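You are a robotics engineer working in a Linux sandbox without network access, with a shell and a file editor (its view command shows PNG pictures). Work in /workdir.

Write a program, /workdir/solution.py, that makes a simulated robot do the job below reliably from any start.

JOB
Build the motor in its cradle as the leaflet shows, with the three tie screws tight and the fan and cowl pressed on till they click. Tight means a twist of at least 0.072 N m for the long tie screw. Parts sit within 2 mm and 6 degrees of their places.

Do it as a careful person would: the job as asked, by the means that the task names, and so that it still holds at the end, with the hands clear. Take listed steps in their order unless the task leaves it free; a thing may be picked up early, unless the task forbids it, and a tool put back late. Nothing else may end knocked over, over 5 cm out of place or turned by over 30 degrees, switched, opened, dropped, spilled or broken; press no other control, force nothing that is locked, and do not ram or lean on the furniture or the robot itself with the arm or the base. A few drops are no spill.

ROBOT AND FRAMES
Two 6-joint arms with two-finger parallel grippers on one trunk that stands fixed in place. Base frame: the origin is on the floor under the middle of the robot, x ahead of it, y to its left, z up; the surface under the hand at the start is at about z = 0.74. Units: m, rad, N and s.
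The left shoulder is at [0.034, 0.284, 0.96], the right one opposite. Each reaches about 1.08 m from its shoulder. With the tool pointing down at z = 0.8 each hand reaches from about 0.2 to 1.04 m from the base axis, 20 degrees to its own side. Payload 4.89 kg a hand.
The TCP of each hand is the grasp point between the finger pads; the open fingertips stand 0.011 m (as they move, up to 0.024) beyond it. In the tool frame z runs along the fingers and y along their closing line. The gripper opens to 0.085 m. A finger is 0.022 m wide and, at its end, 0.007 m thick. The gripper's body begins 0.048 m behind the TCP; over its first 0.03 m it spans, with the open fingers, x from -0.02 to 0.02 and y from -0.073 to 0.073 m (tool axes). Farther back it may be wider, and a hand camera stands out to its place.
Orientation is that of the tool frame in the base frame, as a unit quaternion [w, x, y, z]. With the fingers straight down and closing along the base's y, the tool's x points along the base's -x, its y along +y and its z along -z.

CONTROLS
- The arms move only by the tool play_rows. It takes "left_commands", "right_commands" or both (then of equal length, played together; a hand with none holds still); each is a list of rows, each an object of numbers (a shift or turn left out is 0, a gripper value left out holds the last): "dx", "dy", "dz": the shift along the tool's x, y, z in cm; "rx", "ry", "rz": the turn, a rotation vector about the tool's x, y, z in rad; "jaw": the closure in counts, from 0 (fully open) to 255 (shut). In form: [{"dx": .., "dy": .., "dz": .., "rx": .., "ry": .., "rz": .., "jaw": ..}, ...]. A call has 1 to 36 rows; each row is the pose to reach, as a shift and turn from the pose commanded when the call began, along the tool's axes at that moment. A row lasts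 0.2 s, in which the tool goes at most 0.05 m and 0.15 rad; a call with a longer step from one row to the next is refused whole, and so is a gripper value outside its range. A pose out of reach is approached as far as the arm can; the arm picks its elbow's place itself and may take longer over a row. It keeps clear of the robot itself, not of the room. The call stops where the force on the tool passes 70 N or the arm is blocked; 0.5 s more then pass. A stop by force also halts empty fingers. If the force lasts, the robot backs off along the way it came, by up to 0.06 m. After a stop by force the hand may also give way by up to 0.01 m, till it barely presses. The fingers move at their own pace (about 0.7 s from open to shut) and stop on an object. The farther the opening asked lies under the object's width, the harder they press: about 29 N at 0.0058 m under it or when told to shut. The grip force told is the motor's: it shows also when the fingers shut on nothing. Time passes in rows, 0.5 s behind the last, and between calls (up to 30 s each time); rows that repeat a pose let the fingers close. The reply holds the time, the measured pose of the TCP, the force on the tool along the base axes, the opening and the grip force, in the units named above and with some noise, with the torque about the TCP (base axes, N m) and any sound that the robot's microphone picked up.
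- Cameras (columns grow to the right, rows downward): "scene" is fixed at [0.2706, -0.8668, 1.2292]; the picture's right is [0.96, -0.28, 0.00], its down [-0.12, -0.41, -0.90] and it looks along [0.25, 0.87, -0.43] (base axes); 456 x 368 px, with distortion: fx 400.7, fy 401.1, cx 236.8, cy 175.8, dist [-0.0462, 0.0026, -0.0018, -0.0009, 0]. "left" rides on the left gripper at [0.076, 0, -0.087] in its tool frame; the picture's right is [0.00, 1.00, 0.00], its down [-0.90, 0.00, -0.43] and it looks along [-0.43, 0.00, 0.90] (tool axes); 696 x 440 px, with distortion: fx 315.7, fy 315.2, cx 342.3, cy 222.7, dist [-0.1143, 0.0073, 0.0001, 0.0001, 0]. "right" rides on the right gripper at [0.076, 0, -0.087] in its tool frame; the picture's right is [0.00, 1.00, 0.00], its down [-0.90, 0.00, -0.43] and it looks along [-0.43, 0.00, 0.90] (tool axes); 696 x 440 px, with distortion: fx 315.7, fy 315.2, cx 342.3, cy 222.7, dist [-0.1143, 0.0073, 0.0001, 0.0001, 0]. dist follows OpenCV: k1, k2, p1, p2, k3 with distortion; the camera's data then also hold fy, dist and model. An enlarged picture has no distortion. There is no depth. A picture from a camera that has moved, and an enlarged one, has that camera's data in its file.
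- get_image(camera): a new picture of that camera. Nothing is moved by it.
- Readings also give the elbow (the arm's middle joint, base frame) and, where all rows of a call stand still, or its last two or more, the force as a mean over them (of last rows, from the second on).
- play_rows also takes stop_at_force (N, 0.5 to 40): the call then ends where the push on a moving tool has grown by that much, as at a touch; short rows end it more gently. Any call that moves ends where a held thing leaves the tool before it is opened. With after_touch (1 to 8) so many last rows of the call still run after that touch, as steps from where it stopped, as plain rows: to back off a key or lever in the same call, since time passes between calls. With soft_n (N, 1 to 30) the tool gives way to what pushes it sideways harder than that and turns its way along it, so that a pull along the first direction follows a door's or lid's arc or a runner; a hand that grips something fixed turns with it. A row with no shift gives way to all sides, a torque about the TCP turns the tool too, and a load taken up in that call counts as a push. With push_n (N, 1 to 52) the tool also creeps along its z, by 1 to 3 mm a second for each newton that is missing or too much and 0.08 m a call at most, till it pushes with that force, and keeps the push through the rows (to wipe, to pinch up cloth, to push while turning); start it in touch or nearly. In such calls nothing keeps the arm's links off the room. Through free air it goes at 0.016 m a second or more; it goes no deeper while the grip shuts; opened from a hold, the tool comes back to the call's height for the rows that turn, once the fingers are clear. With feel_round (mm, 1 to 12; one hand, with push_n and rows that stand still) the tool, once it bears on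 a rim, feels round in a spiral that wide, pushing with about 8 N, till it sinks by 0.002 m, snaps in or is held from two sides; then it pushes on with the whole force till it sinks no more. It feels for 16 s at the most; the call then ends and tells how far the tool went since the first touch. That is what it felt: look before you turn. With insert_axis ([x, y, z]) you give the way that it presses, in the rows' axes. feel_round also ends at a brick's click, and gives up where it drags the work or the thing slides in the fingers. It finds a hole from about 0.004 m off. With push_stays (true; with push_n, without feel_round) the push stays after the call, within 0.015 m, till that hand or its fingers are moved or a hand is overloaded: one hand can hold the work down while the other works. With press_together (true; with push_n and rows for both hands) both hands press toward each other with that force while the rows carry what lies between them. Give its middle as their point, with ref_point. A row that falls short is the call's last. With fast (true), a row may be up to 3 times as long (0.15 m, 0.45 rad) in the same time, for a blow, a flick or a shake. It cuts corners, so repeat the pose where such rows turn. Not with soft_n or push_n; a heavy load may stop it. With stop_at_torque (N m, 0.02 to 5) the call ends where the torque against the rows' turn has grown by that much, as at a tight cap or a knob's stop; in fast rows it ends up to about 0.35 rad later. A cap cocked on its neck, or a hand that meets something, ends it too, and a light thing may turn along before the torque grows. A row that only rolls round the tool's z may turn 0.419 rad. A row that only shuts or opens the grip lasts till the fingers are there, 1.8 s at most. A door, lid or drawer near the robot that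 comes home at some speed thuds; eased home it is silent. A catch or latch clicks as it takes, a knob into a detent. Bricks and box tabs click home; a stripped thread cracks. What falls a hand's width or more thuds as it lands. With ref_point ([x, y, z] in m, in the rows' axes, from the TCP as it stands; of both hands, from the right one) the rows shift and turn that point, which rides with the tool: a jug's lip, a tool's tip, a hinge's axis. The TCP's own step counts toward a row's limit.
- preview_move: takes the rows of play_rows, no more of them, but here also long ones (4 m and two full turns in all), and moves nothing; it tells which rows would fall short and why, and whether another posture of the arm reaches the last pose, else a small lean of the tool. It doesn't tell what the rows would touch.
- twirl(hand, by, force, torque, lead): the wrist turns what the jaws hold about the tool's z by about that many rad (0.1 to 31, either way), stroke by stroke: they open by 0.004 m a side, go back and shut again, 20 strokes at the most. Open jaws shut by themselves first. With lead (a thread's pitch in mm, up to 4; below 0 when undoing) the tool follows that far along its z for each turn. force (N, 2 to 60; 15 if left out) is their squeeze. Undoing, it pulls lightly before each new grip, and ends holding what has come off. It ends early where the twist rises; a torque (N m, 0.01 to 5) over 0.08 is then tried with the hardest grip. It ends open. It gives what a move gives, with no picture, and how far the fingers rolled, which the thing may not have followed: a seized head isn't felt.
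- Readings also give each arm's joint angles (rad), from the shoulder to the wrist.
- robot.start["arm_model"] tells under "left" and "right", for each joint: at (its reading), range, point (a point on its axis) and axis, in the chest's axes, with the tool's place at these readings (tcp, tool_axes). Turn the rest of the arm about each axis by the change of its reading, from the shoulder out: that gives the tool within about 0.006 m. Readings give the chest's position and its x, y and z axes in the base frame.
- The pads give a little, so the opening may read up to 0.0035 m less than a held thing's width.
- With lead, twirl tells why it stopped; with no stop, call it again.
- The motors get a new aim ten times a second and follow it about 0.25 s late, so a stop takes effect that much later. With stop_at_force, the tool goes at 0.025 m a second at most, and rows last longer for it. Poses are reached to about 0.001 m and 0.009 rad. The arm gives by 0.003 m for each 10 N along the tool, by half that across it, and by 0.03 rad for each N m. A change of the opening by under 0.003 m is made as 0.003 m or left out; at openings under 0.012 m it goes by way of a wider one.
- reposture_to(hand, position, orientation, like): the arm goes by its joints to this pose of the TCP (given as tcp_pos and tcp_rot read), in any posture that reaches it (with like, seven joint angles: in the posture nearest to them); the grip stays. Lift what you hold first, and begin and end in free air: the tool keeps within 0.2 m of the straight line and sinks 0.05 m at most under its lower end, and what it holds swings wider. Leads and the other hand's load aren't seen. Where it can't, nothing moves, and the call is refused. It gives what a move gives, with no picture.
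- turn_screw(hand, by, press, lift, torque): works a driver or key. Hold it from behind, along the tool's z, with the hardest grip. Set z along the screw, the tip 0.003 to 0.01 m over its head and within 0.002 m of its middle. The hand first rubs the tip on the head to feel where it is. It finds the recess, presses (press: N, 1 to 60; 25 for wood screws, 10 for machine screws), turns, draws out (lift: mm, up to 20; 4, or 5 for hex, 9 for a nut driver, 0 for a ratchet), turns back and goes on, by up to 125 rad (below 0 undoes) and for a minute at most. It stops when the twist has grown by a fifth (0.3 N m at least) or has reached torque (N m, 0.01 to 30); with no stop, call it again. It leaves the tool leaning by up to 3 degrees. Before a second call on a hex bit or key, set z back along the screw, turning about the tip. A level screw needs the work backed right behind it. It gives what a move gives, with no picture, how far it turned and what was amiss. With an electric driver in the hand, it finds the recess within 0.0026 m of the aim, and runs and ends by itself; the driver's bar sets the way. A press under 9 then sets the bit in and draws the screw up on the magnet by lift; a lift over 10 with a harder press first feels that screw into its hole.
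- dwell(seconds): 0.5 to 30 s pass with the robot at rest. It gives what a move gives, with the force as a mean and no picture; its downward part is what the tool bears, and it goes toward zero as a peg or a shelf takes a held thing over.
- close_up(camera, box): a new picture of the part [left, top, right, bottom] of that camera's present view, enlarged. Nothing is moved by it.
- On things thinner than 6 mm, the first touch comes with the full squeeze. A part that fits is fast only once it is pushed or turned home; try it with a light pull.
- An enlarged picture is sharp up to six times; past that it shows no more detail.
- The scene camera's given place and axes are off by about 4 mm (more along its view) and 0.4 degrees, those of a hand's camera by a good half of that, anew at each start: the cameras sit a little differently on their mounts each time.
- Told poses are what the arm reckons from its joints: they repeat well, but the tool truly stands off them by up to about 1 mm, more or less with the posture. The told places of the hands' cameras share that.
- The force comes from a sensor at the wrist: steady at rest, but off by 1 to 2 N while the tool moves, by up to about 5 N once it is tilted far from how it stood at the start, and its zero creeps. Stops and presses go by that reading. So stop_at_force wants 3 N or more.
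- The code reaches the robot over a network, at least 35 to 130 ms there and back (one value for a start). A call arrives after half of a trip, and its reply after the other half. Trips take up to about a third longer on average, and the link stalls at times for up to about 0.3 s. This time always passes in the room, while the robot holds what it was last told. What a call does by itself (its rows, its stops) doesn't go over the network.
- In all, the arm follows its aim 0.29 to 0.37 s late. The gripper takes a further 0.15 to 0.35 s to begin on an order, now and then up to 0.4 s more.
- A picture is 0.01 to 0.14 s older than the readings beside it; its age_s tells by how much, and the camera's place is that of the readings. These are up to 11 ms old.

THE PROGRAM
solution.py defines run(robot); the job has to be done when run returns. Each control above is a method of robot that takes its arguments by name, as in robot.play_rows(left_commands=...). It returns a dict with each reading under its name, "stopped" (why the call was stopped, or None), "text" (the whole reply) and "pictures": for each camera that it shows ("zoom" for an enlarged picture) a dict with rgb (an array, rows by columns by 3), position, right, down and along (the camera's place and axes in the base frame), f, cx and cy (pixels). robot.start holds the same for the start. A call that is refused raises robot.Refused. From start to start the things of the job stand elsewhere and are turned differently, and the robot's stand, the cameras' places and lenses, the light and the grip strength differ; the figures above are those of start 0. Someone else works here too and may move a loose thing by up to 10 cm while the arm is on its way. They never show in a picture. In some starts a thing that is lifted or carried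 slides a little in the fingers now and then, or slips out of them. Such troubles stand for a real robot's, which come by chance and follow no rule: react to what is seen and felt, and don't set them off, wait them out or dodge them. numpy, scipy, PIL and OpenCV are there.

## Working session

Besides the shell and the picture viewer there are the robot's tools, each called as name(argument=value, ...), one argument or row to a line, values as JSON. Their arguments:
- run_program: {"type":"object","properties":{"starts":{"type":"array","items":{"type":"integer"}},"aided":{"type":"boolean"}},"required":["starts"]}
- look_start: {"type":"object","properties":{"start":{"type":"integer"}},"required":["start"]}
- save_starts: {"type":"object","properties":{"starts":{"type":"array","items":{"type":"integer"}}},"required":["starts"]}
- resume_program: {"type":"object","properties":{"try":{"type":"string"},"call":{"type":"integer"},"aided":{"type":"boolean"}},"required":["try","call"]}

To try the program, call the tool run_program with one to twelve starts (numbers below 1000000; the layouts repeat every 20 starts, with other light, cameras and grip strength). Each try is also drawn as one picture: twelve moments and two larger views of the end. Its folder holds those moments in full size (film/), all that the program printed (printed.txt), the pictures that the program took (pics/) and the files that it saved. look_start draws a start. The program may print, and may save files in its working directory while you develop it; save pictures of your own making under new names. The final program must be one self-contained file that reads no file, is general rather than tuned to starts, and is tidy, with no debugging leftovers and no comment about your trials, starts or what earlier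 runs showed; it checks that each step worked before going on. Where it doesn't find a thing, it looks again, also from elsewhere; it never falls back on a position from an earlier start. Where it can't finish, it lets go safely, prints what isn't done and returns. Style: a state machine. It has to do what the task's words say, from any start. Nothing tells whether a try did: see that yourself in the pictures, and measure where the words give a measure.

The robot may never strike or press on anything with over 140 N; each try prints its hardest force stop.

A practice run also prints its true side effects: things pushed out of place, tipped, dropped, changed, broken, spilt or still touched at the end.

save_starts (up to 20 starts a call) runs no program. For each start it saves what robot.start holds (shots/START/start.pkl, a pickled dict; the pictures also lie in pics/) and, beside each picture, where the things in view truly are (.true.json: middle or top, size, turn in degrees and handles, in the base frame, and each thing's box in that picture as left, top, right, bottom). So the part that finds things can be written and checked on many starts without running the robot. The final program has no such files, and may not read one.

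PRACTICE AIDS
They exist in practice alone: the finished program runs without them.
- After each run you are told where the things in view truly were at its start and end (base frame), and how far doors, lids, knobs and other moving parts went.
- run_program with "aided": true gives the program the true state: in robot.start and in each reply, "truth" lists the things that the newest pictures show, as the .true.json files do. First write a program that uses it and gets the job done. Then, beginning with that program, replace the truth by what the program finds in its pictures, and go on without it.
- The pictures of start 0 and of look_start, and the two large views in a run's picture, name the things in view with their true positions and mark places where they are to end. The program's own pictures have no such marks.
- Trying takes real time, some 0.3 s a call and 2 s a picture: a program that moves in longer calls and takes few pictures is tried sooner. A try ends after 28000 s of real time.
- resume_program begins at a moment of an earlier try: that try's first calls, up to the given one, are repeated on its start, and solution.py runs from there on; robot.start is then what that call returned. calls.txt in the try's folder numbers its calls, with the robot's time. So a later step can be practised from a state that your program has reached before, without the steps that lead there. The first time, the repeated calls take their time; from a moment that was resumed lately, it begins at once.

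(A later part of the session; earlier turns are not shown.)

```bash
cd /workdir && cat src/c_vision.py src/d_arm.py
```

```text
# -------------------------------------------------------------------- vision

class View:
    """An undistorted picture with its camera's pose and its brightness slopes."""

    def __init__(self, picture, mount=None, tint=None):
        rgb = np.ascontiguousarray(picture["rgb"])
        self.f, self.cx, self.cy = picture["f"], picture["cx"], picture["cy"]
        axes = np.column_stack([picture["right"], picture["down"], picture["along"]])
        self.told = Pose(picture["position"], Rotation.from_matrix(axes).as_matrix())
        self.camera = self.told * mount if mount else self.told
        self.image = cv2.GaussianBlur(rgb.astype(np.float32), (0, 0), 1.1)
        self.size = np.array(rgb.shape[1::-1])
        self.dx = cv2.Sobel(self.image, cv2.CV_32F, 1, 0, scale=1 / 8)
        self.dy = cv2.Sobel(self.image, cv2.CV_32F, 0, 1, scale=1 / 8)
        self.grain = max(0.35, float(np.percentile(np.linalg.norm(self.dx, axis=2), 30)) * 1.3)
        self.tint, self.maps, self.blockers = tint, None, []

    def edge_maps(self):
        if self.maps is None:
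            self.maps = direction_maps(self.dx / self.grain, self.dy / self.grain)
        return self.maps

    def table_colour(self):
        grid = np.stack(np.meshgrid(*np.linspace(*WORK_AREA, 60).T, [TABLE]), -1).reshape(-1, 3)
        uv = self.project(grid)
        return np.median(self.read(self.image, uv[self.inside(uv)]), axis=0)

    def bare(self, uv):
        """Which pixels have the table's colour, in light or shade."""
        shade = np.log((self.read(self.image, uv) + 8) / (self.tint + 8))
        grey = shade.mean(-1, keepdims=True)
        return (np.linalg.norm(shade - grey, axis=-1) < 0.16) & (grey[..., 0] > -0.75)

    def shows(self, uv, solids):
        """Which pixels one of the solids covers."""
        far = self.camera.p + self.rays(uv).reshape(-1, 3)
        covered = np.zeros(len(far), bool)
        for shape, pose in solids:
            covered |= shape.hides(pose.local(far), pose.local(self.camera.p))
        return covered.reshape(uv.shape[:-1])

    def project(self, points):
        local = self.camera.local(points)
        depth = np.maximum(local[..., 2:], 1e-3)
        return local[..., :2] / depth * self.f + [self.cx, self.cy]

    def rays(self, uv):
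        flat = (np.asarray(uv, float) - [self.cx, self.cy]) / self.f
        return np.concatenate([flat, np.ones_like(flat[..., :1])], -1) @ self.camera.R.T

    def on_level(self, uv, level):
        rays = self.rays(uv)
        return self.camera.p + rays * (level - self.camera.p[2]) / np.minimum(rays[..., 2:], -0.05)

    def inside(self, uv, margin=3):
        return np.all((uv >= margin) & (uv < self.size - margin), axis=-1)

    def scale(self, point):
        """Pixels to the metre at a point."""
        return self.f / max(self.camera.local(point)[2], 0.02)

    @staticmethod
    def read(image, uv):
        uv = np.asarray(uv, np.float32)
        flat = uv.reshape(-1, 2)
        padded = np.pad(flat, ((0, -len(flat) % 1024), (0, 0))).reshape(-1, 1024, 2)
        values = cv2.remap(image, padded, None, cv2.INTER_LINEAR, borderMode=cv2.BORDER_REPLICATE)
        return values.reshape(-1, *image.shape[2:])[:len(flat)].reshape(*uv.shape[:-1], *image.shape[2:])

    def slopes(self, uv, normal):
        """The slopes of the colours across and along an edge, in units of the grain."""
        dx, dy = self.read(self.dx, uv), self.read(self.dy, uv)
        nx, ny = normal[..., :1], normal[..., 1:]
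        return (dx * nx + dy * ny) / self.grain, (dy * nx - dx * ny) / self.grain


class Outline:
    """The edge points of a shape that a view shows, with their normals in the picture."""

    def __init__(self, view, shape, pose, blockers=(), spacing=5):
        eye = view.camera.p
        points, tangents, self.tags = shape.edges(pose.local(eye), spacing / view.scale(pose.at(shape.middle)))
        world = pose.at(points)
        uv = view.project(world)
        along = view.project(world + tangents @ pose.R.T * 1e-4) - uv
        keep = view.inside(uv) & ~shape.hides(points, pose.local(eye))
        for other, place in [*blockers, *view.blockers]:
            keep &= ~other.hides(place.local(world), place.local(eye))
        along = unit(along[keep])
        self.points, self.uv, self.tags = points[keep], uv[keep], self.tags[keep]
        self.normal = np.column_stack([-along[:, 1], along[:, 0]])


def edge_worth(across, along):
    """Between 0 and 1: how much the slopes look like an edge of the wanted direction."""
    across, along = np.sum(across ** 2, axis=-1), np.sum(along ** 2, axis=-1)
    return np.maximum(across - 3 * along, 0) / (across + along + 12)


def nearest_edges(view, uv, normal, reach):
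    """For each point the offset of the best edge within reach along its normal, and its weight."""
    steps = np.arange(-np.ceil(reach) - 1, np.ceil(reach) + 1.5, 0.5 if reach < 5 else 1.0)
    tangent = np.column_stack([normal[:, 1], -normal[:, 0]])
    line = uv[:, None] + steps[:, None] * normal[:, None]
    band = line[None] + np.array([-1.5, 0, 1.5])[:, None, None, None] * tangent[None, :, None]
    across, along = (slope.mean(0) for slope in view.slopes(band, normal[None, :, None]))
    strength, worth = np.linalg.norm(across, axis=-1), edge_worth(across, along)
    before, here, after = strength[:, :-2], strength[:, 1:-1], strength[:, 2:]
    merit = (here > before) * (here >= after) * worth[:, 1:-1] * here ** 0.3
    merit *= np.exp(-(steps[1:-1] / reach) ** 2 * 1.5)
    rows, best = np.arange(len(uv)), merit.argmax(1)
    before, here, after = before[rows, best], here[rows, best], after[rows, best]
    between = 0.5 * (after - before) / np.maximum(2 * here - before - after, 1e-6)
    offset = steps[1:-1][best] + np.clip(between, -0.5, 0.5) * (steps[1] - steps[0])
    return offset, worth[rows, best + 1] * (merit[rows, best] > 0)


def edge_equations(view, outline, pose, reach):
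    """Weighted equations of the edge offsets, in shifts and turns of the thing and of the camera."""
    world = pose.at(outline.points)
    offset, weight = nearest_edges(view, view.project(world), outline.normal, reach)
    local = view.camera.local(world)
    gain = np.column_stack([outline.normal, -np.sum(outline.normal * local[:, :2], 1) / local[:, 2]])
    metres = local[:, 2] / view.f
    outward = gain @ view.camera.R.T
    thing = np.hstack([outward, np.cross(world - pose.p, outward)])
    camera = -np.hstack([gain, np.cross(local, gain)])
    weight = weight / (1 + (offset / max(0.4 * reach, 0.8)) ** 2) ** 2
    return thing, camera, offset * metres, weight


def direction_maps(dx, dy, count=12):
    """For each of count directions, a picture of how well thin edges of that normal show."""
    xx, xy, yy = np.sum(dx * dx, 2), np.sum(dx * dy, 2), np.sum(dy * dy, 2)
    whole, maps = xx + yy, []
    for angle in np.arange(count) * np.pi / count:
        cos, sin = np.float32(np.cos(angle)), np.float32(np.sin(angle))
        across = cos * cos * xx + 2 * cos * sin * xy + sin * sin * yy
        around = cv2.blur(across, (7, 7))
        maps.append(np.maximum(4 * across - 3 * whole, 0) / (0.7 * whole + 0.6 * around + 12))
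    return np.array(maps)


def slide_scores(maps, uv, normal, reach):
    """The mean edge worth of an outline for each shift within reach (columns, rows)."""
    reach = np.asarray(reach, int)
    bins = np.round(np.arctan2(normal[:, 1], normal[:, 0]) / np.pi * len(maps)).astype(int) % len(maps)
    scores = np.zeros(2 * reach[::-1] + 1, np.float32)
    size = np.array(maps.shape[:0:-1])
    for point, k in zip(np.round(uv).astype(int), bins):
        low, high = np.maximum(point - reach, 0), np.minimum(point + reach + 1, size)
        if np.all(high > low):
            a, b = low - point + reach, high - point + reach
            scores[a[1]:b[1], a[0]:b[0]] += maps[k, low[1]:high[1], low[0]:high[0]]
    return scores / max(len(uv), 1)


def peaks(scores, count, apart):
    """The best local maxima as (score, column, row)."""
    rows, columns = np.nonzero(scores >= cv2.dilate(scores, np.ones((2 * apart + 1,) * 2, np.uint8)))
    order = np.argsort(-scores[rows, columns])[:count]
    return [(float(scores[rows[k], columns[k]]), columns[k], rows[k]) for k in order]


class Fit:
    """A pose measured in a view: how well its edges show, and how firmly they fix the pose."""

    def __init__(self, pose, score=0.0, firmness=None):
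        self.pose, self.score = pose, score
        self.firmness = np.zeros((6, 6)) if firmness is None else firmness


def slack(shift, swing, axes=np.eye(3), lever=(0, 0, 0)):
    """How far a pose may be off: mm along the axes, degrees about them round a pivot lever behind its foot."""
    effect = np.block([[axes, np.cross(axes.T, lever).T], [np.zeros((3, 3)), axes]])
    return effect @ np.diag(np.r_[np.multiply(shift, MM), np.multiply(swing, DEG)] ** 2) @ effect.T


def refine(view, shape, guess, spread, blockers=(), reaches=(6, 4, 3, 2, 1.5)):
    """Pulls a shape onto the edges near it, as far as the slack in spread lets it."""
    pose, prior = guess, np.linalg.inv(spread)
    for reach in reaches:
        outline = Outline(view, shape, pose, blockers)
        if len(outline.uv) < 12:
            return Fit(pose)
        thing, _, offset, weight = edge_equations(view, outline, pose, reach)
        weight = weight * min(1.0, 60 / len(weight)) / (0.15 * MM) ** 2
        firmness = thing.T @ (thing * weight[:, None])
        away = np.r_[pose.p - guess.p, turn_vector(pose.R @ guess.R.T)]
        step = np.linalg.solve(firmness + prior, thing.T @ (offset * weight) - prior @ away)
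        pose = Pose(pose.p + step[:3], turn(step[3:]) @ pose.R)
    offset, worth = nearest_edges(view, view.project(pose.at(outline.points)), outline.normal, 2)
    return Fit(pose, float(np.mean(worth * np.exp(-(offset / 1.3) ** 2))), firmness)


def match(view, shape, guess, spread, blockers=(), reach=4 * MM, variants=None, tries=3):
    """The best fit of a shape within reach of a guess, or of any variant of the guess."""
    found = []
    for start in variants or [guess]:
        outline = Outline(view, shape, start, blockers, spacing=7)
        if len(outline.uv) < 10:
            continue
        middle = start.at(outline.points.mean(0))
        pixels = int(min(reach * view.scale(middle), 150)) + 1
        scores = slide_scores(view.edge_maps(), outline.uv, outline.normal, (pixels, pixels))
        slope = (view.project(middle + np.eye(3) * 1e-4) - view.project(middle)).T / 1e-4
        loose = spread[:3, :3] @ slope.T
        for score, column, row in peaks(cv2.GaussianBlur(scores, (0, 0), 1.0), tries, 3):
            shift = loose @ np.linalg.solve(slope @ loose, [column - pixels, row - pixels])
            found.append((score, start.moved(shift)))
    found.sort(key=lambda item: -item[0])
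    fits = [refine(view, shape, pose, spread, blockers) for _, pose in found[:tries]]
    return max(fits, key=lambda fit: fit.score, default=Fit(guess))


def solve_mount(views, fits, start):
    """How the camera truly sits on its hand, and where the thing is that all views show."""
    spread = np.array([2.5 * MM] * 3 + [0.005] * 3 + [0.01] * 3 + [0.002, 0.002, 0.2])
    wobble = np.diag(np.square([0.25 * MM] * 3 + [0.002] * 3))
    matrix, pull = np.diag(1 / spread ** 2), np.zeros(12)
    for view, fit in zip(views, fits):
        axes, arm = view.told.R, fit.pose.p - view.told.p
        swing = np.cross(np.eye(3), arm).T
        effect = np.hstack([-np.block([[axes, swing @ axes], [np.zeros((3, 3)), axes]]), np.eye(6)])
        weight = np.linalg.inv(np.linalg.inv(fit.firmness + np.eye(6)) + wobble)
        matrix += effect.T @ weight @ effect
        pull += effect.T @ weight @ np.r_[fit.pose.p - start.p, turn_vector(fit.pose.R @ start.R.T)]
    found = np.linalg.solve(matrix, pull)
    return Pose(found[:3], turn(found[3:6])), Pose(start.p + found[6:9], yawed(start.yaw + found[11]))


def standing(shape, pose):
    """The stand of a thing that waits at a pose, as a list of solids."""
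    return [(shape.stand, pose.raised(-shape.sunk))] if shape.stand else []


def apartness(view, shape, pose):
    """Between 0 and 1: how well the thing covers the table and how much bare table is round it."""
    solids = [(shape, pose)] + standing(shape, pose)
    corners = view.project(np.vstack([solid.hull(place) for solid, place in solids]))
    pitch = (shape.stand or shape).radius / 14 * view.scale(pose.p)
    uv = np.stack(np.meshgrid(*(np.arange(a - 7 * pitch, b + 7 * pitch, pitch)
                                for a, b in zip(corners.min(0), corners.max(0)))), -1)
    away = cv2.distanceTransform(np.uint8(~view.shows(uv, solids)), cv2.DIST_L2, 3)
    seen, bare = view.inside(uv) & ~view.shows(uv, view.blockers), view.bare(uv)
    body, halo = away == 0, (away > 2.5) & (away < 4.5)
    return float(np.sum(body & seen & ~bare) / max(body.sum(), 1) * np.mean(bare[halo & seen].tolist() or [0]))


def sightings(view, shape, table, count=4):
    """Fits of a waiting thing at the places of a view where its top rings show best."""
    level = table + shape.sunk
    corners = view.on_level([[0, 0], [view.size[0], 0], view.size, [0, view.size[1]]], level + shape.rings[0][3])
    low, high = np.maximum(corners[:, :2].min(0), WORK_AREA[0]), np.minimum(corners[:, :2].max(0), WORK_AREA[1])
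    if np.any(high - low < 20 * MM):
        return []
    pitch = max(np.sqrt(np.prod(high - low)) / 500, min(shape.radius / 10, 1.25 * MM))
    grid = np.stack(np.meshgrid(*(np.arange(a, b, pitch) for a, b in zip(low, high))), -1)
    scores, planes = 0, {}
    for _, _, radius, z, _, _ in shape.rings[:shape.top]:
        key = round(z / (2 * MM))
        if key not in planes:
            flat = view.read(view.image, view.project(np.dstack([grid, np.full(grid.shape[:2], level + z)])))
            planes[key] = direction_maps(*(cv2.Sobel(flat, cv2.CV_32F, *way, scale=0.125 / view.grain)
                                           for way in ((1, 0), (0, 1))))
        angles = np.arange(24) * np.pi / 12
        normal, half = np.column_stack([np.cos(angles), np.sin(angles)]), np.array(grid.shape[1::-1]) // 2
        scores = scores + slide_scores(planes[key], half + normal * radius / pitch, normal, half)
    fits = []
    for _, column, row in peaks(cv2.GaussianBlur(scores, (0, 0), 0.7), count, 6):
        guess = Pose([*(low + pitch * np.array([column, row])), level])
        fits.append(match(view, shape, guess, slack((2, 2, 0.5), (0.1, 0.1, 3)), standing(shape, guess),
                          reach=3 * MM, variants=shape.turns(guess), tries=2))
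    return fits


def dark_tip(view, pose, axes):
    """The place near a driver's foot where its dark tip stands out most from the table, and by how much."""
    def dots(xs, ys):
        return [[x * MM, side * y * MM, 0] for x in xs for y in ys for side in (-1, 1)]

    inside = dots([-1.2, -0.7], [0.4, 1.2, 2]) + dots([0.4, 1.2], [0.1])
    outside = dots([0.7, 1.3], [1.3, 1.8, 2.4]) + dots([-1.2, -0.5], [3.6])
    places = pose.p + np.mgrid[-6:6:0.15, -2.5:2.5:0.15, 0:1].reshape(3, -1).T * MM @ axes.T
    light = np.log(view.image[..., np.argmax(view.tint)] + 8)
    dark, ground = (view.read(light, view.project(places[:, None] + dots @ axes.T)) for dots in (inside, outside))
    contrast = ground.mean(1) - dark.mean(1) - 0.5 * ground.std(1)
    return places[contrast.argmax()], float(contrast.max())

# ----------------------------------------------------------------------- arm

def tool(position, yaw=0.0, pitch=0.0):
    """A tool pose with the fingers down, turned by yaw and leaned forward by pitch."""
    return Pose(position, yawed(yaw) @ turn([0, -pitch, 0]) @ DOWN)


def fingertips(point, opening, yaw, pitch=0.0):
    """The tool pose that has the middle between its fingertips at a point."""
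    return tool(point, yaw, pitch) * Pose(-UP * fingertip_reach(opening))


def heading(pose):
    """The yaw of a tool pose."""
    return float(np.arctan2(-pose.R[0, 1], pose.R[1, 1]))


def jaw_count(opening):
    return float(np.interp(opening / MM, [0, 10.4, 18.4, 28.4, 38.4, 52.4, 65.3, 85.2],
                           [255, 225, 200, 170, 140, 100, 60, 0]))


class Arm:
    """One arm with its hand and camera, moved by absolute poses."""

    def __init__(self, robot, side):
        self.robot, self.side = robot, side
        self.take(robot.start)
        self.aim = self.pose
        self.lens = robot.start["pictures"][side]
        self.seat = self.pose.inverse() * View(self.lens).told     # the camera as told, in the tool frame
        self.mount = Pose()                                        # what calibration adds to that
        self.table, self.tint = TABLE, None                        # the table as this arm and camera find it

    def take(self, reply):
        w, x, y, z = reply[self.side + "_tcp_rot"]
        self.pose = Pose(reply[self.side + "_tcp_pos"], Rotation.from_quat([x, y, z, w]).as_matrix())
        self.force = np.array(reply[self.side + "_wrist_force"], float)
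        self.moment = np.array(reply[self.side + "_moment"], float)
        self.opening, self.squeeze = reply[self.side + "_gripper_width"], reply[self.side + "_finger_force"]
        self.stopped, self.text = reply["stopped"], reply["text"]

    def commands(self, poses, jaw=None):
        rows = []
        for pose in poses:
            step = self.aim.inverse() * pose
            values = np.r_[step.p * 100, turn_vector(step.R)].round(5).tolist()
            rows.append(dict(zip(("dx", "dy", "dz", "rx", "ry", "rz"), values)))
            if jaw is not None:
                rows[-1]["jaw"] = round(jaw)
        return {self.side + "_commands": rows}

    def reaches(self, *poses):
        return "would fall short" not in self.robot.preview_move(**self.commands(poses))["text"]

    def play(self, poses, jaw=None, **options):
        """Goes through poses, one a row.  Returns whether the call ran to its end."""
        for first in range(0, len(poses), 36):
            start, batch = self.aim, poses[first:first + 36]
            self.take(self.robot.play_rows(**self.commands(batch, jaw), **options))
            self.aim = batch[-1]
            if self.stopped:
                way = unit(self.aim.p - start.p)
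                on_line = Pose(start.p + way * (way @ (self.pose.p - start.p)), self.aim.R)
                self.aim = on_line if "row's line" in self.stopped else self.pose
                return False
        return True

    def line(self, start, end, step):
        """Poses from start to end; the yaw changes without passing the half turn."""
        first, last = heading(start), heading(end)
        lean = yawed(-first) @ start.R
        leaning = turn_vector(yawed(-last) @ end.R @ lean.T)
        count = int(np.ceil(max(norm(end.p - start.p) / step, (abs(last - first) + norm(leaning)) / 0.14, 1)))
        return [Pose(start.p + (end.p - start.p) * t, yawed(first + (last - first) * t) @ turn(leaning * t) @ lean)
                for t in np.arange(1, count + 1) / count]

    def move(self, *goals, step=0.035, jaw=None, **options):
        """Goes through free air along straight lines."""
        poses = []
        for goal in goals:
            poses += self.line(poses[-1] if poses else self.aim, goal, step)
        arrived = self.play(poses + poses[-1:], jaw, **options)
        off = self.aim.inverse() * self.pose
        if arrived and norm(off.p) < 2 * MM and norm(turn_vector(off.R)) < 0.02:
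            self.aim = self.aim * Pose(off.p * 0.2, turn(turn_vector(off.R) * 0.2))
        return arrived and norm(off.p) < 5 * MM

    def settle(self, goal, point=(0, 0, 0)):
        """Nudges the aim till a point of the tool stands over where the goal pose has it."""
        for _ in range(2):
            miss = (goal.at(point) - self.pose.at(point)) * [1, 1, 0]
            if norm(miss) > 0.75 * MM:
                self.play([self.aim.moved(0.7 * miss)] * 2)

    def grip(self, opening):
        self.play([self.aim], jaw_count(opening))

    def rest(self, seconds=0.5):
        self.take(self.robot.dwell(seconds=seconds))

    def turn_screw(self, **options):
        self.take(self.robot.turn_screw(hand=self.side, **options))
        self.aim = self.pose

    def overview(self):
        return self.picture([0, 0, *self.lens["rgb"].shape[1::-1]])

    def picture(self, box):
        reply = self.robot.close_up(camera=self.side, box=[int(value) for value in box])
        view = View(reply["pictures"]["zoom"], self.mount, self.tint)
        if self.tint is None:
            view.tint = self.tint = view.table_colour()
        view.blockers = [(fingers(self.opening), self.pose)]
        return view

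    def look(self, points, margin=6 * MM):
        """An enlarged picture of the place where the points are."""
        local = (self.pose * self.seat * self.mount).local(np.atleast_2d(points))
        depth = np.maximum(local[:, 2:], 0.03)
        flat = local[:, :2] / depth
        squared = np.minimum(np.sum(flat ** 2, 1, keepdims=True), 2)
        k1, k2 = self.lens["dist"][:2]
        uv = flat * (1 + k1 * squared + k2 * squared ** 2) * self.lens["f"] + [self.lens["cx"], self.lens["cy"]]
        pad = margin / depth * self.lens["f"]
        low, high = (uv - pad).min(0), (uv + pad).max(0)
        size = np.array(self.lens["rgb"].shape[1::-1])
        half = size / 2 * np.clip(np.max((high - low) / size), 1 / 6, 1)
        middle = np.clip((low + high) / 2, half, size - half)
        return self.picture([*(middle - half), *(middle + half)])

    def viewpoint(self, target, distance, yaw, slant, pitch=0.0):
        """The tool pose whose camera sees the target from that far, along a ray slanted forward."""
        pose = tool(target, yaw, pitch)
        ray = yawed(yaw) @ [np.sin(slant), 0, -np.cos(slant)]
        return pose.moved(-ray * distance - pose.R @ self.seat.p)
```

```bash
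cd /workdir && cat src/e_bench.py src/f_task.py
```

```text
# --------------------------------------------------------------------- bench

COUNTS = {CRADLE: 1, FLANGE: 1, BEARING: 2, STATOR: 1, ROTOR: 1, SHIELD: 1, SCREW: 3, DRIVER: 1, SEAL: 1, FAN: 1,
          COWL: 1}


class Thing:
    def __init__(self, shape, pose, worth=0.0):
        self.shape, self.pose, self.worth = shape, pose, worth

    def overlaps(self, other):
        return norm((self.pose.p - other.pose.p)[:2]) < 0.8 * (self.shape.radius + other.shape.radius)


def underside(opening):
    """Points on the lowest faces of the gripper, its camera and the wrist, in the tool frame."""
    half, tip = opening / 2 / MM, fingertip_reach(opening) / MM
    faces = [(-11, 11, half, half + 7, tip), (-11, 11, half, half + 14, tip - 6), (-20, 20, half, half + 30, -12),
             (-20, 20, 0, 73, -28), (-55, 100, 0, 20, -80), (-38, 38, 0, 38, -95), (-110, 110, 0, 110, -185)]
    points = [(x, side * y, z) for x0, x1, y0, y1, z in faces for side in (-1, 1)
              for x in np.linspace(x0, x1, 9) for y in np.linspace(y0, y1, 5)]
    return np.array(points) * MM


class Bench:
    """What is known to be on the table: waiting things, their stands, and the motor as far as it is built."""

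    def __init__(self):
        self.loose, self.built, self.stands = [], [], []

    def having(self, shape):
        return [thing for thing in self.loose if thing.shape is shape]

    def missing(self):
        known = [thing.shape for thing in self.loose + self.built]
        return [shape for shape, count in COUNTS.items() if known.count(shape) < count]

    def topmost(self, shape):
        return [thing for thing in self.stands + self.built if thing.shape is shape][-1]

    def solids(self, but=None):
        things = [thing for thing in self.loose + self.built + self.stands if thing is not but]
        return ([(thing.shape, thing.pose) for thing in things]
                + [stand for thing in self.loose for stand in standing(thing.shape, thing.pose)])

    def take(self, thing):
        """Notes that a thing has left its place, and that its stand stays."""
        self.loose.remove(thing)
        for stand in (Thing(*solid) for solid in standing(thing.shape, thing.pose)):
            if not any(stand.overlaps(other) for other in self.stands):
                self.stands.append(stand)

    def free_places(self, near, room):
        """Places on the table with that much room round them, the nearest first."""
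        grid = np.mgrid[0.33:0.52:0.02, -0.44:0.45:0.02].reshape(2, -1).T
        grid = grid[gaps(np.column_stack([grid, 0 * grid[:, 0]]), self.posts())[0].min(1) > room]
        return grid[np.argsort(np.linalg.norm(grid - near[:2], axis=1))]

    def learn(self, view, table, shapes):
        """Takes in the things of these shapes that a view shows; the best fit explains a place."""
        seen = []
        for shape in shapes:
            for fit in sightings(view, shape, table, COUNTS[shape] + 3):
                apart = 0.8 if shape is SCREW else apartness(view, shape, fit.pose)
                if fit.score > 0.42 and fit.score * apart > 0.3:
                    seen.append(Thing(shape, fit.pose, fit.score * apart))
        kept = []
        for thing in sorted(self.loose + seen, key=lambda thing: -thing.worth):
            alike = sum(other.shape is thing.shape for other in kept + self.built)
            if alike < COUNTS[thing.shape] and not any(thing.overlaps(other) for other in kept + self.built):
                kept.append(thing)
        self.loose = kept

    def riddles(self, view, table):
        """The corners of each patch on the table that no known thing explains, the largest first."""
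        uv = np.stack(np.meshgrid(*(np.arange(0.0, size, 2) for size in view.size)), -1)
        ground = view.on_level(uv, table)
        bare = view.bare(uv)
        known = cv2.dilate(np.uint8(view.shows(uv, self.solids() + view.blockers)), np.ones((7, 7), np.uint8))
        _, labels = cv2.connectedComponents(np.uint8(~bare))
        beyond = np.unique(labels[~np.all((ground[..., :2] > WORK_AREA[0]) & (ground[..., :2] < WORK_AREA[1]), -1)])
        count, labels = cv2.connectedComponents(np.uint8(~bare & (known == 0) & ~np.isin(labels, beyond)))
        patches = sorted((ground[labels == k] for k in range(1, count)), key=len, reverse=True)
        return [np.array([[x, y, table] for x in (p[:, 0].min(), p[:, 0].max()) for y in (p[:, 1].min(), p[:, 1].max())])
                for p in patches if len(p) >= 12]

    def posts(self, but=None):
        """All solids as upright cylinders: x, y, radius and top."""
        rows = []
        for shape, pose in self.solids(but):
            rows += [[*pose.at([x, y, 0])[:2], outer, pose.p[2] + top] for x, y, _, outer, _, top in shape.tubes]
            rows += [[*pose.at(axes @ (low + high) / 2)[:2], norm((high - low)[:2]) / 2, pose.p[2] + high[2]]
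                     for low, high, axes in shape.boxes]
        return np.array(rows).reshape(-1, 4)


def gaps(points, posts):
    """How far each point is beside and above each post."""
    beside = np.linalg.norm(points[:, None, :2] - posts[:, :2], axis=-1) - posts[:, 2]
    return beside, points[:, None, 2] - posts[:, 3]


def clearance(points, posts):
    return float(np.maximum(*gaps(points, posts)).min(initial=1.0))

# ---------------------------------------------------------------------- steps

class Step:
    """How one part is taken and set.  Lengths are given in mm, angles in degrees.

    width, tips: the width that is gripped and the fingertips' height on the part.
    spare, pinch: how much wider than that the fingers open, and how much narrower they are told to shut.
    grips: the first hand yaw against the part that leaves the fingers room, and how it repeats.
    base, spot: the thing that it is aimed at, and the place on that.
    seat, lead: the height of its foot over the table when set, and how much higher it first meets its base.
    short: how far over its seat it may be let go.
    press: the opening and the force with which the fingertips push it home.
    """

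    def __init__(self, shape, width, tips, base, seat, lead, short=2, grips=(0, 0), spot=(0, 0), press=None,
                 spare=14, pinch=9):
        self.shape, self.base, self.press = shape, base, press
        self.width, self.tips, self.seat, self.lead, self.short = np.array([width, tips, seat, lead, short]) * MM
        self.grips, self.spot = np.multiply(grips, DEG), np.array([*spot, 0]) * MM
        self.opening, self.shut = (width + spare) * MM, (width - pinch) * MM
        self.pivot = UP * (self.tips + min(shape.height - self.tips, 36 * MM) / 2)


STEPS = [
    Step(FLANGE, 32.8, 14.8, CRADLE, 31, 11, grips=(0, 60), spare=10),
    Step(BEARING, 26, 2.5, FLANGE, 47, 6, short=5.5, press=(12, 25)),
    Step(STATOR, 58, 48, FLANGE, 41, 14),
    Step(ROTOR, 9, 105, STATOR, 15.3, 92),
    Step(BEARING, 26, 2.5, ROTOR, 103.8, 42, short=12, press=(12, 25)),
    Step(SHIELD, 34.4, 31, ROTOR, 87, 39),
    *(Step(SCREW, 8.8, 60.5, SHIELD, 54.5, 59, spot=spot) for spot in Shape.spots(BOSSES)),
    Step(DRIVER, 30, 149, HOLDER, 2, 72, short=4, grips=(0, 90), pinch=30),
    Step(SEAL, 20, 2, ROTOR, 124, 22, short=22, press=(12, 25), pinch=1.6),
    Step(FAN, 46, 2, ROTOR, 133, 13, short=13, grips=(22.5, 45), press=(12, 30)),
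    Step(COWL, 58, 20, SHIELD, 113, 34, short=15, press=(0, 30)),
]
LOOKOUTS = [(0.36, 0.24, 1.12), (0.45, 0.2, 1.14), (0.4, 0.38, 1.1), (0.4, 0.08, 1.1)]
PARK = (0.38, 0.58, 1.12)
CALIBRATION = [(0.26, 0, 0, 0), (0.2, 0, 12, 0), (0.21, 90, 30, 0), (0.21, -90, 10, 0), (0.23, 130, 35, 0),
               (0.24, 45, 55, 30), (0.22, 0, 35, 0)]      # distance, yaw, slant and pitch of the views of the cradle
LEANS = np.array([0, -12, 12, -20, 20, -30, 30]) * DEG    # for a part too near the arm's base for an upright hand
SURE = 0.3                                                # the score of a fit that can be trusted
RUN_DOWN = 5.5 * MM                                       # in a screw that is home, the tip lies this much under a loose one's top
TWIST = 0.12                                              # N m, well over what counts as tight
SETBACKS = 8                                              # how many one step may have


class Trouble(Exception):
    """Something that the job can't go on with."""


class Builder:
    """The state machine: each state is a method that returns the next state."""

    def __init__(self, robot):
        self.robot = robot
        self.arms = {side: Arm(robot, side) for side in ("left", "right")}
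        self.arm = self.arms["left"]
        self.bench = Bench()
        self.todo = list(STEPS)
        self.thing = None                                  # the part in work
        self.hold = None                                   # its pose in the tool frame while it is held
        self.lean = 0.0                                    # the hand's pitch for taking it
        self.slack_screws = []
        self.setbacks = 0

    def run(self):
        state = self.survey
        try:
            while state:
                state = state()
        except (Trouble, self.robot.Refused) as trouble:
            self.give_up(trouble)

    @property
    def step(self):
        return self.todo[0]

    def again(self, state, why):
        """Counts a setback and goes on with the state that mends it."""
        why = f"the {self.step.shape.name} {why}"
        self.setbacks += 1
        if self.setbacks > SETBACKS:
            raise Trouble(why)
        print(why + "; trying again")
        return state

    # ------------------------------------------------------------ moving about

    def mirrored(self, place):
        return tool(np.multiply(place, [1, 1 if self.arm.side == "left" else -1, 1]))

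    def use(self, side):
        """Hands the work to an arm and parks the other."""
        if side != self.arm.side:
            self.travel(self.mirrored(PARK))
            self.arm = self.arms[side]

    def travel(self, goal, opening=None):
        """Goes up as far as the things on the way need, across, and down to the goal."""
        arm, posts = self.arm, self.bench.posts(self.thing if self.hold else None)
        body = underside(max(arm.opening, opening or 0))
        if self.hold:
            body = np.vstack([body, self.thing.shape.hull(self.hold)])
        level = max(arm.aim.p[2], goal.p[2])
        for pose in arm.line(arm.aim, goal, 0.015):
            points = pose.at(body)
            beside, above = gaps(points, posts)
            level = max(level, pose.p[2] + 10 * MM - above[beside < 15 * MM].min(initial=1.0))
        way = [pose.raised(level - pose.p[2]) for pose in (arm.aim, goal)] + [goal]
        return arm.move(*way, jaw=None if opening is None else jaw_count(opening))

    def measure(self, thing, shift, reach, swing=(0.2, 0.2, 4)):
        """Fits a thing anew near where it was; a sure fit replaces its pose."""
        view = self.arm.look(thing.shape.hull(thing.pose), reach + 3 * MM)
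        if self.hold:
            view.blockers.append((self.thing.shape, self.held()))
        variants = thing.shape.turns(thing.pose) if reach > 10 * MM else None
        fit = match(view, thing.shape, thing.pose, slack(shift, swing), self.bench.solids(thing), reach, variants)
        if fit.score > SURE:
            thing.pose = fit.pose
        return fit.score > SURE

    # ------------------------------------------------------- getting to know it

    def scan(self, shapes):
        """Looks for things from where the hand is: widely first, then closely at what is left unexplained."""
        arm, bench = self.arm, self.bench
        wide = arm.picture([110, 0, 574, 293])
        bench.learn(wide, arm.table, [shape for shape in shapes if shape not in (SCREW, DRIVER)])
        if set(shapes) & set(bench.missing()):
            bench.learn(arm.overview(), arm.table, [shape for shape in bench.missing() if shape is not SCREW])
        for corners in bench.riddles(wide, arm.table)[:4]:
            if set(shapes) & set(bench.missing()):
                bench.learn(arm.look(corners, 10 * MM), arm.table, bench.missing())

    def survey(self):
        for place in LOOKOUTS:
            for side in self.arms:
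                if self.bench.missing():
                    self.use(side)
                    self.travel(self.mirrored(place), 0.085)
                    self.scan(self.bench.missing())
        if self.bench.missing():
            raise Trouble("not found: " + ", ".join(shape.name for shape in self.bench.missing()))
        return self.choose if self.bench.built else self.calibrate

    def search(self):
        """Looks for a part that is gone, first from over its last place."""
        arm, thing = self.arm, self.thing
        if thing in self.bench.loose:
            self.bench.loose.remove(thing)
        self.hold = None
        self.travel(tool([max(thing.pose.p[0], 0.36), thing.pose.p[1], arm.table + 0.3]), 0.085)
        self.scan([thing.shape])
        return self.survey

    def calibrate(self):
        """Finds how each camera sits on its hand from views of the cradle."""
        cradle = self.bench.having(CRADLE)[0]
        for side in ("right", "left"):
            self.use(side)
            arm, views, fits = self.arm, [], []
            for distance, yaw, slant, pitch in CALIBRATION:
                angles = np.array([yaw if side == "right" else -yaw, slant, pitch]) * DEG
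                pose = arm.viewpoint(cradle.pose.at(UP * 0.034), distance, *angles)
                if clearance(pose.at(underside(arm.opening)), self.bench.posts()) < 12 * MM or not self.travel(pose):
                    continue
                view = arm.look(CRADLE.hull(cradle.pose), 8 * MM)
                fit = match(view, CRADLE, cradle.pose, slack((3, 3, 3), (0.3, 0.3, 3)), self.bench.solids(cradle), 9 * MM)
                if fit.score > SURE:
                    views.append(view)
                    fits.append(fit)
            if len(views) < 3:
                raise Trouble("the cradle doesn't show well enough to calibrate the cameras")
            arm.mount, cradle.pose = solve_mount(views, fits, cradle.pose)
            arm.table = cradle.pose.p[2]
        self.bench.loose.remove(cradle)
        self.bench.built.append(cradle)
        self.bench.stands.append(Thing(PLATE, cradle.pose))
        return self.choose

    # ---------------------------------------------------------- taking a part

    def choose(self):
        if not self.todo:
            return self.finish
        self.thing = self.bench.having(self.step.shape)[0]
        self.use("left" if self.thing.pose.p[1] > 0 else "right")
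        self.thing.pose.p[2] = self.arm.table + self.step.shape.sunk
        for self.lean in LEANS:
            hand = self.grip_pose()
            if self.arm.reaches(hand.raised(0.2), hand.moved([-10 * MM, 0, 0])):
                return self.locate
        raise Trouble(f"the {self.step.shape.name} is out of reach")

    def grip_pose(self):
        """The hand's pose on the part that leaves most room and turns the wrist least."""
        step, pose = self.step, self.thing.pose
        first, period = step.grips
        yaws = wrap(pose.yaw + first, period) + period * np.arange(-3, 4) if period else np.arange(-6, 7) * 15 * DEG
        posts, body = self.bench.posts(self.thing), underside(step.opening)
        tips = max(step.tips, 1 * MM + 11 * MM * abs(np.sin(self.lean)))
        poses = [fingertips(pose.p + UP * tips, step.width, yaw, self.lean) for yaw in yaws if abs(yaw) < 100 * DEG]
        return min(poses, key=lambda hand: abs(heading(hand)) * MM - min(clearance(hand.at(body), posts), 12 * MM))

    def locate(self):
        step, thing = self.step, self.thing
        top = thing.shape.height - step.tips
        for height, shift, reach in ((max(top + 30 * MM, 85 * MM - step.tips), 3, 14 * MM), (top + 14 * MM, 2, 4 * MM)):
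            self.travel(self.grip_pose().raised(height), step.opening)
            if not self.measure(thing, (shift, shift, 0.3), reach):
                return self.again(self.search, "isn't where it was")
        return self.grip

    def grip(self):
        arm, step, thing = self.arm, self.step, self.thing
        goal = self.grip_pose()
        above = goal.raised(arm.aim.p[2] - goal.p[2])
        arm.move(above)
        if not arm.move(goal, step=0.005, stop_at_force=6):
            arm.move(above)
            return self.again(self.choose, "is in the fingers' way")
        arm.settle(goal)
        arm.grip(step.shut)
        if not self.gripping():
            arm.grip(step.opening)
            arm.move(above)
            return self.again(self.choose, "didn't come between the fingers")
        self.hold = arm.pose.inverse() * thing.pose
        self.hold.p[1] -= self.hold.at(UP * step.tips)[1]
        self.bench.take(thing)
        arm.move(arm.aim.raised((thing.shape.stand.height if thing.shape.stand else 0) + 10 * MM), step=0.01)
        return self.set_down if self.lean else self.aim_driver if thing.shape is DRIVER else self.carry

    def gripping(self):
        return abs(self.arm.opening - self.step.width + 1.5 * MM) < 3 * MM and self.arm.squeeze > 3

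    def held(self):
        return self.arm.pose * self.hold

    def check_hold(self):
        """Measures how the part sits in the fingers.  Returns whether it shows there."""
        arm, step, guess = self.arm, self.step, self.held()
        spread = slack((2, 0.3, 1.5 if step.tips > 50 * MM else 0.5), (0.3, 2, 3), arm.pose.R, -step.pivot)
        swings, slides = ((-4, -2, 0, 2, 4), (-3, 0, 3, 6, 9)) if step.tips > 50 * MM else ((0,), (0,))
        variants = [swung(guess, step.pivot, guess.p + arm.pose.R[:, 0] * step.tips * swing * DEG).raised(-slide * MM)
                    for swing in swings for slide in slides]
        fit = match(arm.look(step.shape.hull(guess), 3 * MM), step.shape, guess, spread, variants=variants, tries=4)
        if fit.score > SURE:
            self.hold = arm.pose.inverse() * fit.pose
        return fit.score > SURE

    def lower(self, depth):
        """Goes down till the part meets more than the fingers can push without sliding on it."""
        self.arm.move(self.arm.aim.raised(-depth), step=0.0015, stop_at_force=max(0.38 * self.arm.squeeze, 4))
        self.arm.rest()

    def let_go(self):
        self.thing.pose, self.hold = self.held(), None
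        self.arm.grip(self.step.opening)

    def set_down(self):
        """Stands the part on a free place of the table where an upright hand can take it."""
        arm, step, thing = self.arm, self.step, self.thing
        for place in self.bench.free_places(self.held().p, thing.shape.radius + 25 * MM)[:40]:
            foot = np.array([*place, arm.table])
            if not arm.reaches(tool(foot + UP * 0.2), tool(foot + [-25 * MM, 0, 20 * MM])):
                continue
            self.travel(Pose(foot + UP * 15 * MM, yawed(self.held().yaw)) * self.hold.inverse())
            self.lower(20 * MM)
            if self.held().p[2] < arm.table + 3 * MM:
                self.let_go()
                thing.pose = Pose(thing.pose.p, yawed(thing.pose.yaw))
                self.bench.loose.append(thing)
                arm.move(arm.aim.raised(thing.shape.height + 15 * MM - step.tips))
                return self.choose
            arm.move(arm.aim.raised(30 * MM))
        raise Trouble(f"there is no place to put the {thing.shape.name} down")

    # --------------------------------------------------------- setting a part

    def place(self):
        """The pose that the part is to have, but for a yaw that it may differ by."""
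        step, base = self.step, self.bench.topmost(self.step.base)
        mouth = min(self.arm.table + step.seat + step.lead - base.pose.p[2], base.shape.height)
        keyed = self.bench.topmost({SHIELD: FLANGE, DRIVER: HOLDER}.get(step.shape, CRADLE))
        return Pose([*base.pose.at(step.spot + UP * mouth)[:2], self.arm.table + step.seat], yawed(keyed.pose.yaw))

    def hand_for(self, height):
        """The hand's pose that holds the part upright over its place, that high over its seat."""
        step, place = self.step, self.place()
        yaw = -heading(self.hold.inverse())
        if step.shape.period:
            yaw += wrap(place.yaw - yaw, step.shape.period)
        elif step.spot.any():
            yaw += wrap(np.arctan2(step.spot[1], step.spot[0]) + self.bench.topmost(step.base).pose.yaw, np.pi)
        return Pose(place.p + UP * height, yawed(yaw)) * self.hold.inverse()

    def carry(self):
        """Brings the part over its place; on the way both are measured."""
        arm, step = self.arm, self.step
        self.check_hold()
        hand = self.hand_for(max(step.lead + 25 * MM, 0.08 - step.seat))
        self.travel(hand.moved(-hand.R[:, 0] * (25 if step.shape is DRIVER else 50) * MM))
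        self.measure(self.bench.topmost(step.base), (1, 1, 0.3), 3 * MM, swing=(0.2, 0.2, 1))
        self.travel(self.hand_for(step.lead + 8 * MM))
        if not self.gripping():
            return self.again(self.search, "has slipped out of the fingers")
        if not self.check_hold():
            raise Trouble("the " + step.shape.name + " doesn't show in the fingers")
        return self.insert

    def insert(self):
        arm, step = self.arm, self.step
        start = self.hand_for(step.lead + 3 * MM)
        arm.move(start, step=0.01)
        arm.settle(start, self.hold.p)
        self.lower(step.lead + 11 * MM)
        if self.held().p[2] - self.place().p[2] > step.short:
            arm.move(start, step=0.01)
            return self.again(self.carry, "doesn't go in")
        self.let_go()
        (self.bench.loose if step.shape is DRIVER else self.bench.built).append(self.thing)
        return self.press if step.press else self.check

    def press(self):
        arm, step, thing = self.arm, self.step, self.thing
        opening, force = step.press[0] * MM, step.press[1]
        start = fingertips(thing.pose.at(UP * (thing.shape.height + 5 * MM)), opening, heading(arm.aim))
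        arm.move(start)
        arm.grip(opening)
        arm.move(start.raised(-step.short - 15 * MM), step=0.001, stop_at_force=force)
        arm.rest()
        thing.pose.p[2] = arm.pose.p[2] - fingertip_reach(arm.opening) - thing.shape.height
        return self.check

    def check(self):
        arm, step, thing = self.arm, self.step, self.thing
        arm.move(arm.aim.raised(max(thing.shape.height, step.lead) + 25 * MM - step.tips))
        arm.grip(0.07)
        thing.pose.p[2] = arm.table + step.seat
        self.measure(thing, (2, 2, 2), 6 * MM)
        if step.shape is SCREW:
            self.slack_screws = 2 * list(dict.fromkeys(self.slack_screws + [step]))
        if step.shape is not DRIVER or not self.slack_screws:
            self.todo.pop(0)
            self.setbacks = 0
        return self.choose

    # ------------------------------------------------------------ the screws

    def over_screw(self, height):
        """The upright hand's pose with the driver's tip that high over the top of a loose screw."""
        step = self.slack_screws[0]
        head = self.bench.topmost(SHIELD).pose.at(step.spot + UP * 26 * MM)
        head[2] = self.arm.table + step.seat + SCREW.height + height
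        return tool(head - DOWN @ self.hold.p)

    def aim_driver(self):
        """Measures the driver's tip against the bare table beside the motor."""
        arm, shield = self.arm, self.bench.topmost(SHIELD).pose.p
        x, y = self.bench.free_places(shield, 35 * MM)[self.setbacks]
        self.travel(tool([x - 45 * MM, y, shield[2] + 70 * MM] - DOWN @ self.hold.p))
        if not self.gripping():
            return self.again(self.search, "has slipped out of the fingers")
        self.check_hold()
        tip, contrast = dark_tip(arm.look(self.held().p, 12 * MM), self.held(), arm.pose.R)
        if contrast < 0.25:
            return self.again(self.aim_driver, "doesn't show its tip")
        self.hold = swung(self.hold, self.step.pivot, arm.pose.local(tip))
        askew = norm(self.hold.p - UP * (self.step.tips + fingertip_reach(arm.opening))) > 8 * MM
        return self.tighten if self.slack_screws and not askew else self.carry

    def tighten(self):
        arm, start = self.arm, self.over_screw(5 * MM)
        arm.move(start.raised(arm.aim.p[2] - start.p[2]), start, step=0.015)
        arm.settle(start, self.hold.p)
        touched = not arm.move(arm.aim.raised(-16 * MM), step=0.001, stop_at_force=4)
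        arm.move(arm.aim.raised(6 * MM))
        for _ in range(5 * touched):
            arm.turn_screw(by=60, press=10, lift=4, torque=TWIST)
            if arm.stopped:
                break
        sunk = self.over_screw(0).p[2] - arm.pose.p[2]
        tight = "twist has grown" in (arm.stopped or "") and RUN_DOWN < sunk < 3 * RUN_DOWN
        arm.move(arm.aim.raised(sunk + 15 * MM), step=0.005)
        if not tight:
            return self.again(self.aim_driver, "didn't get the screw tight")
        self.slack_screws.pop(0)
        return self.aim_driver

    # -------------------------------------------------------------- the ends

    def finish(self):
        self.travel(self.mirrored(PARK))
        print("The motor is built.")

    def give_up(self, trouble):
        print(f"Stopped: {trouble}. Not done: " + ", ".join(step.shape.name for step in self.todo))


def run(robot):
    Builder(robot).run()
```

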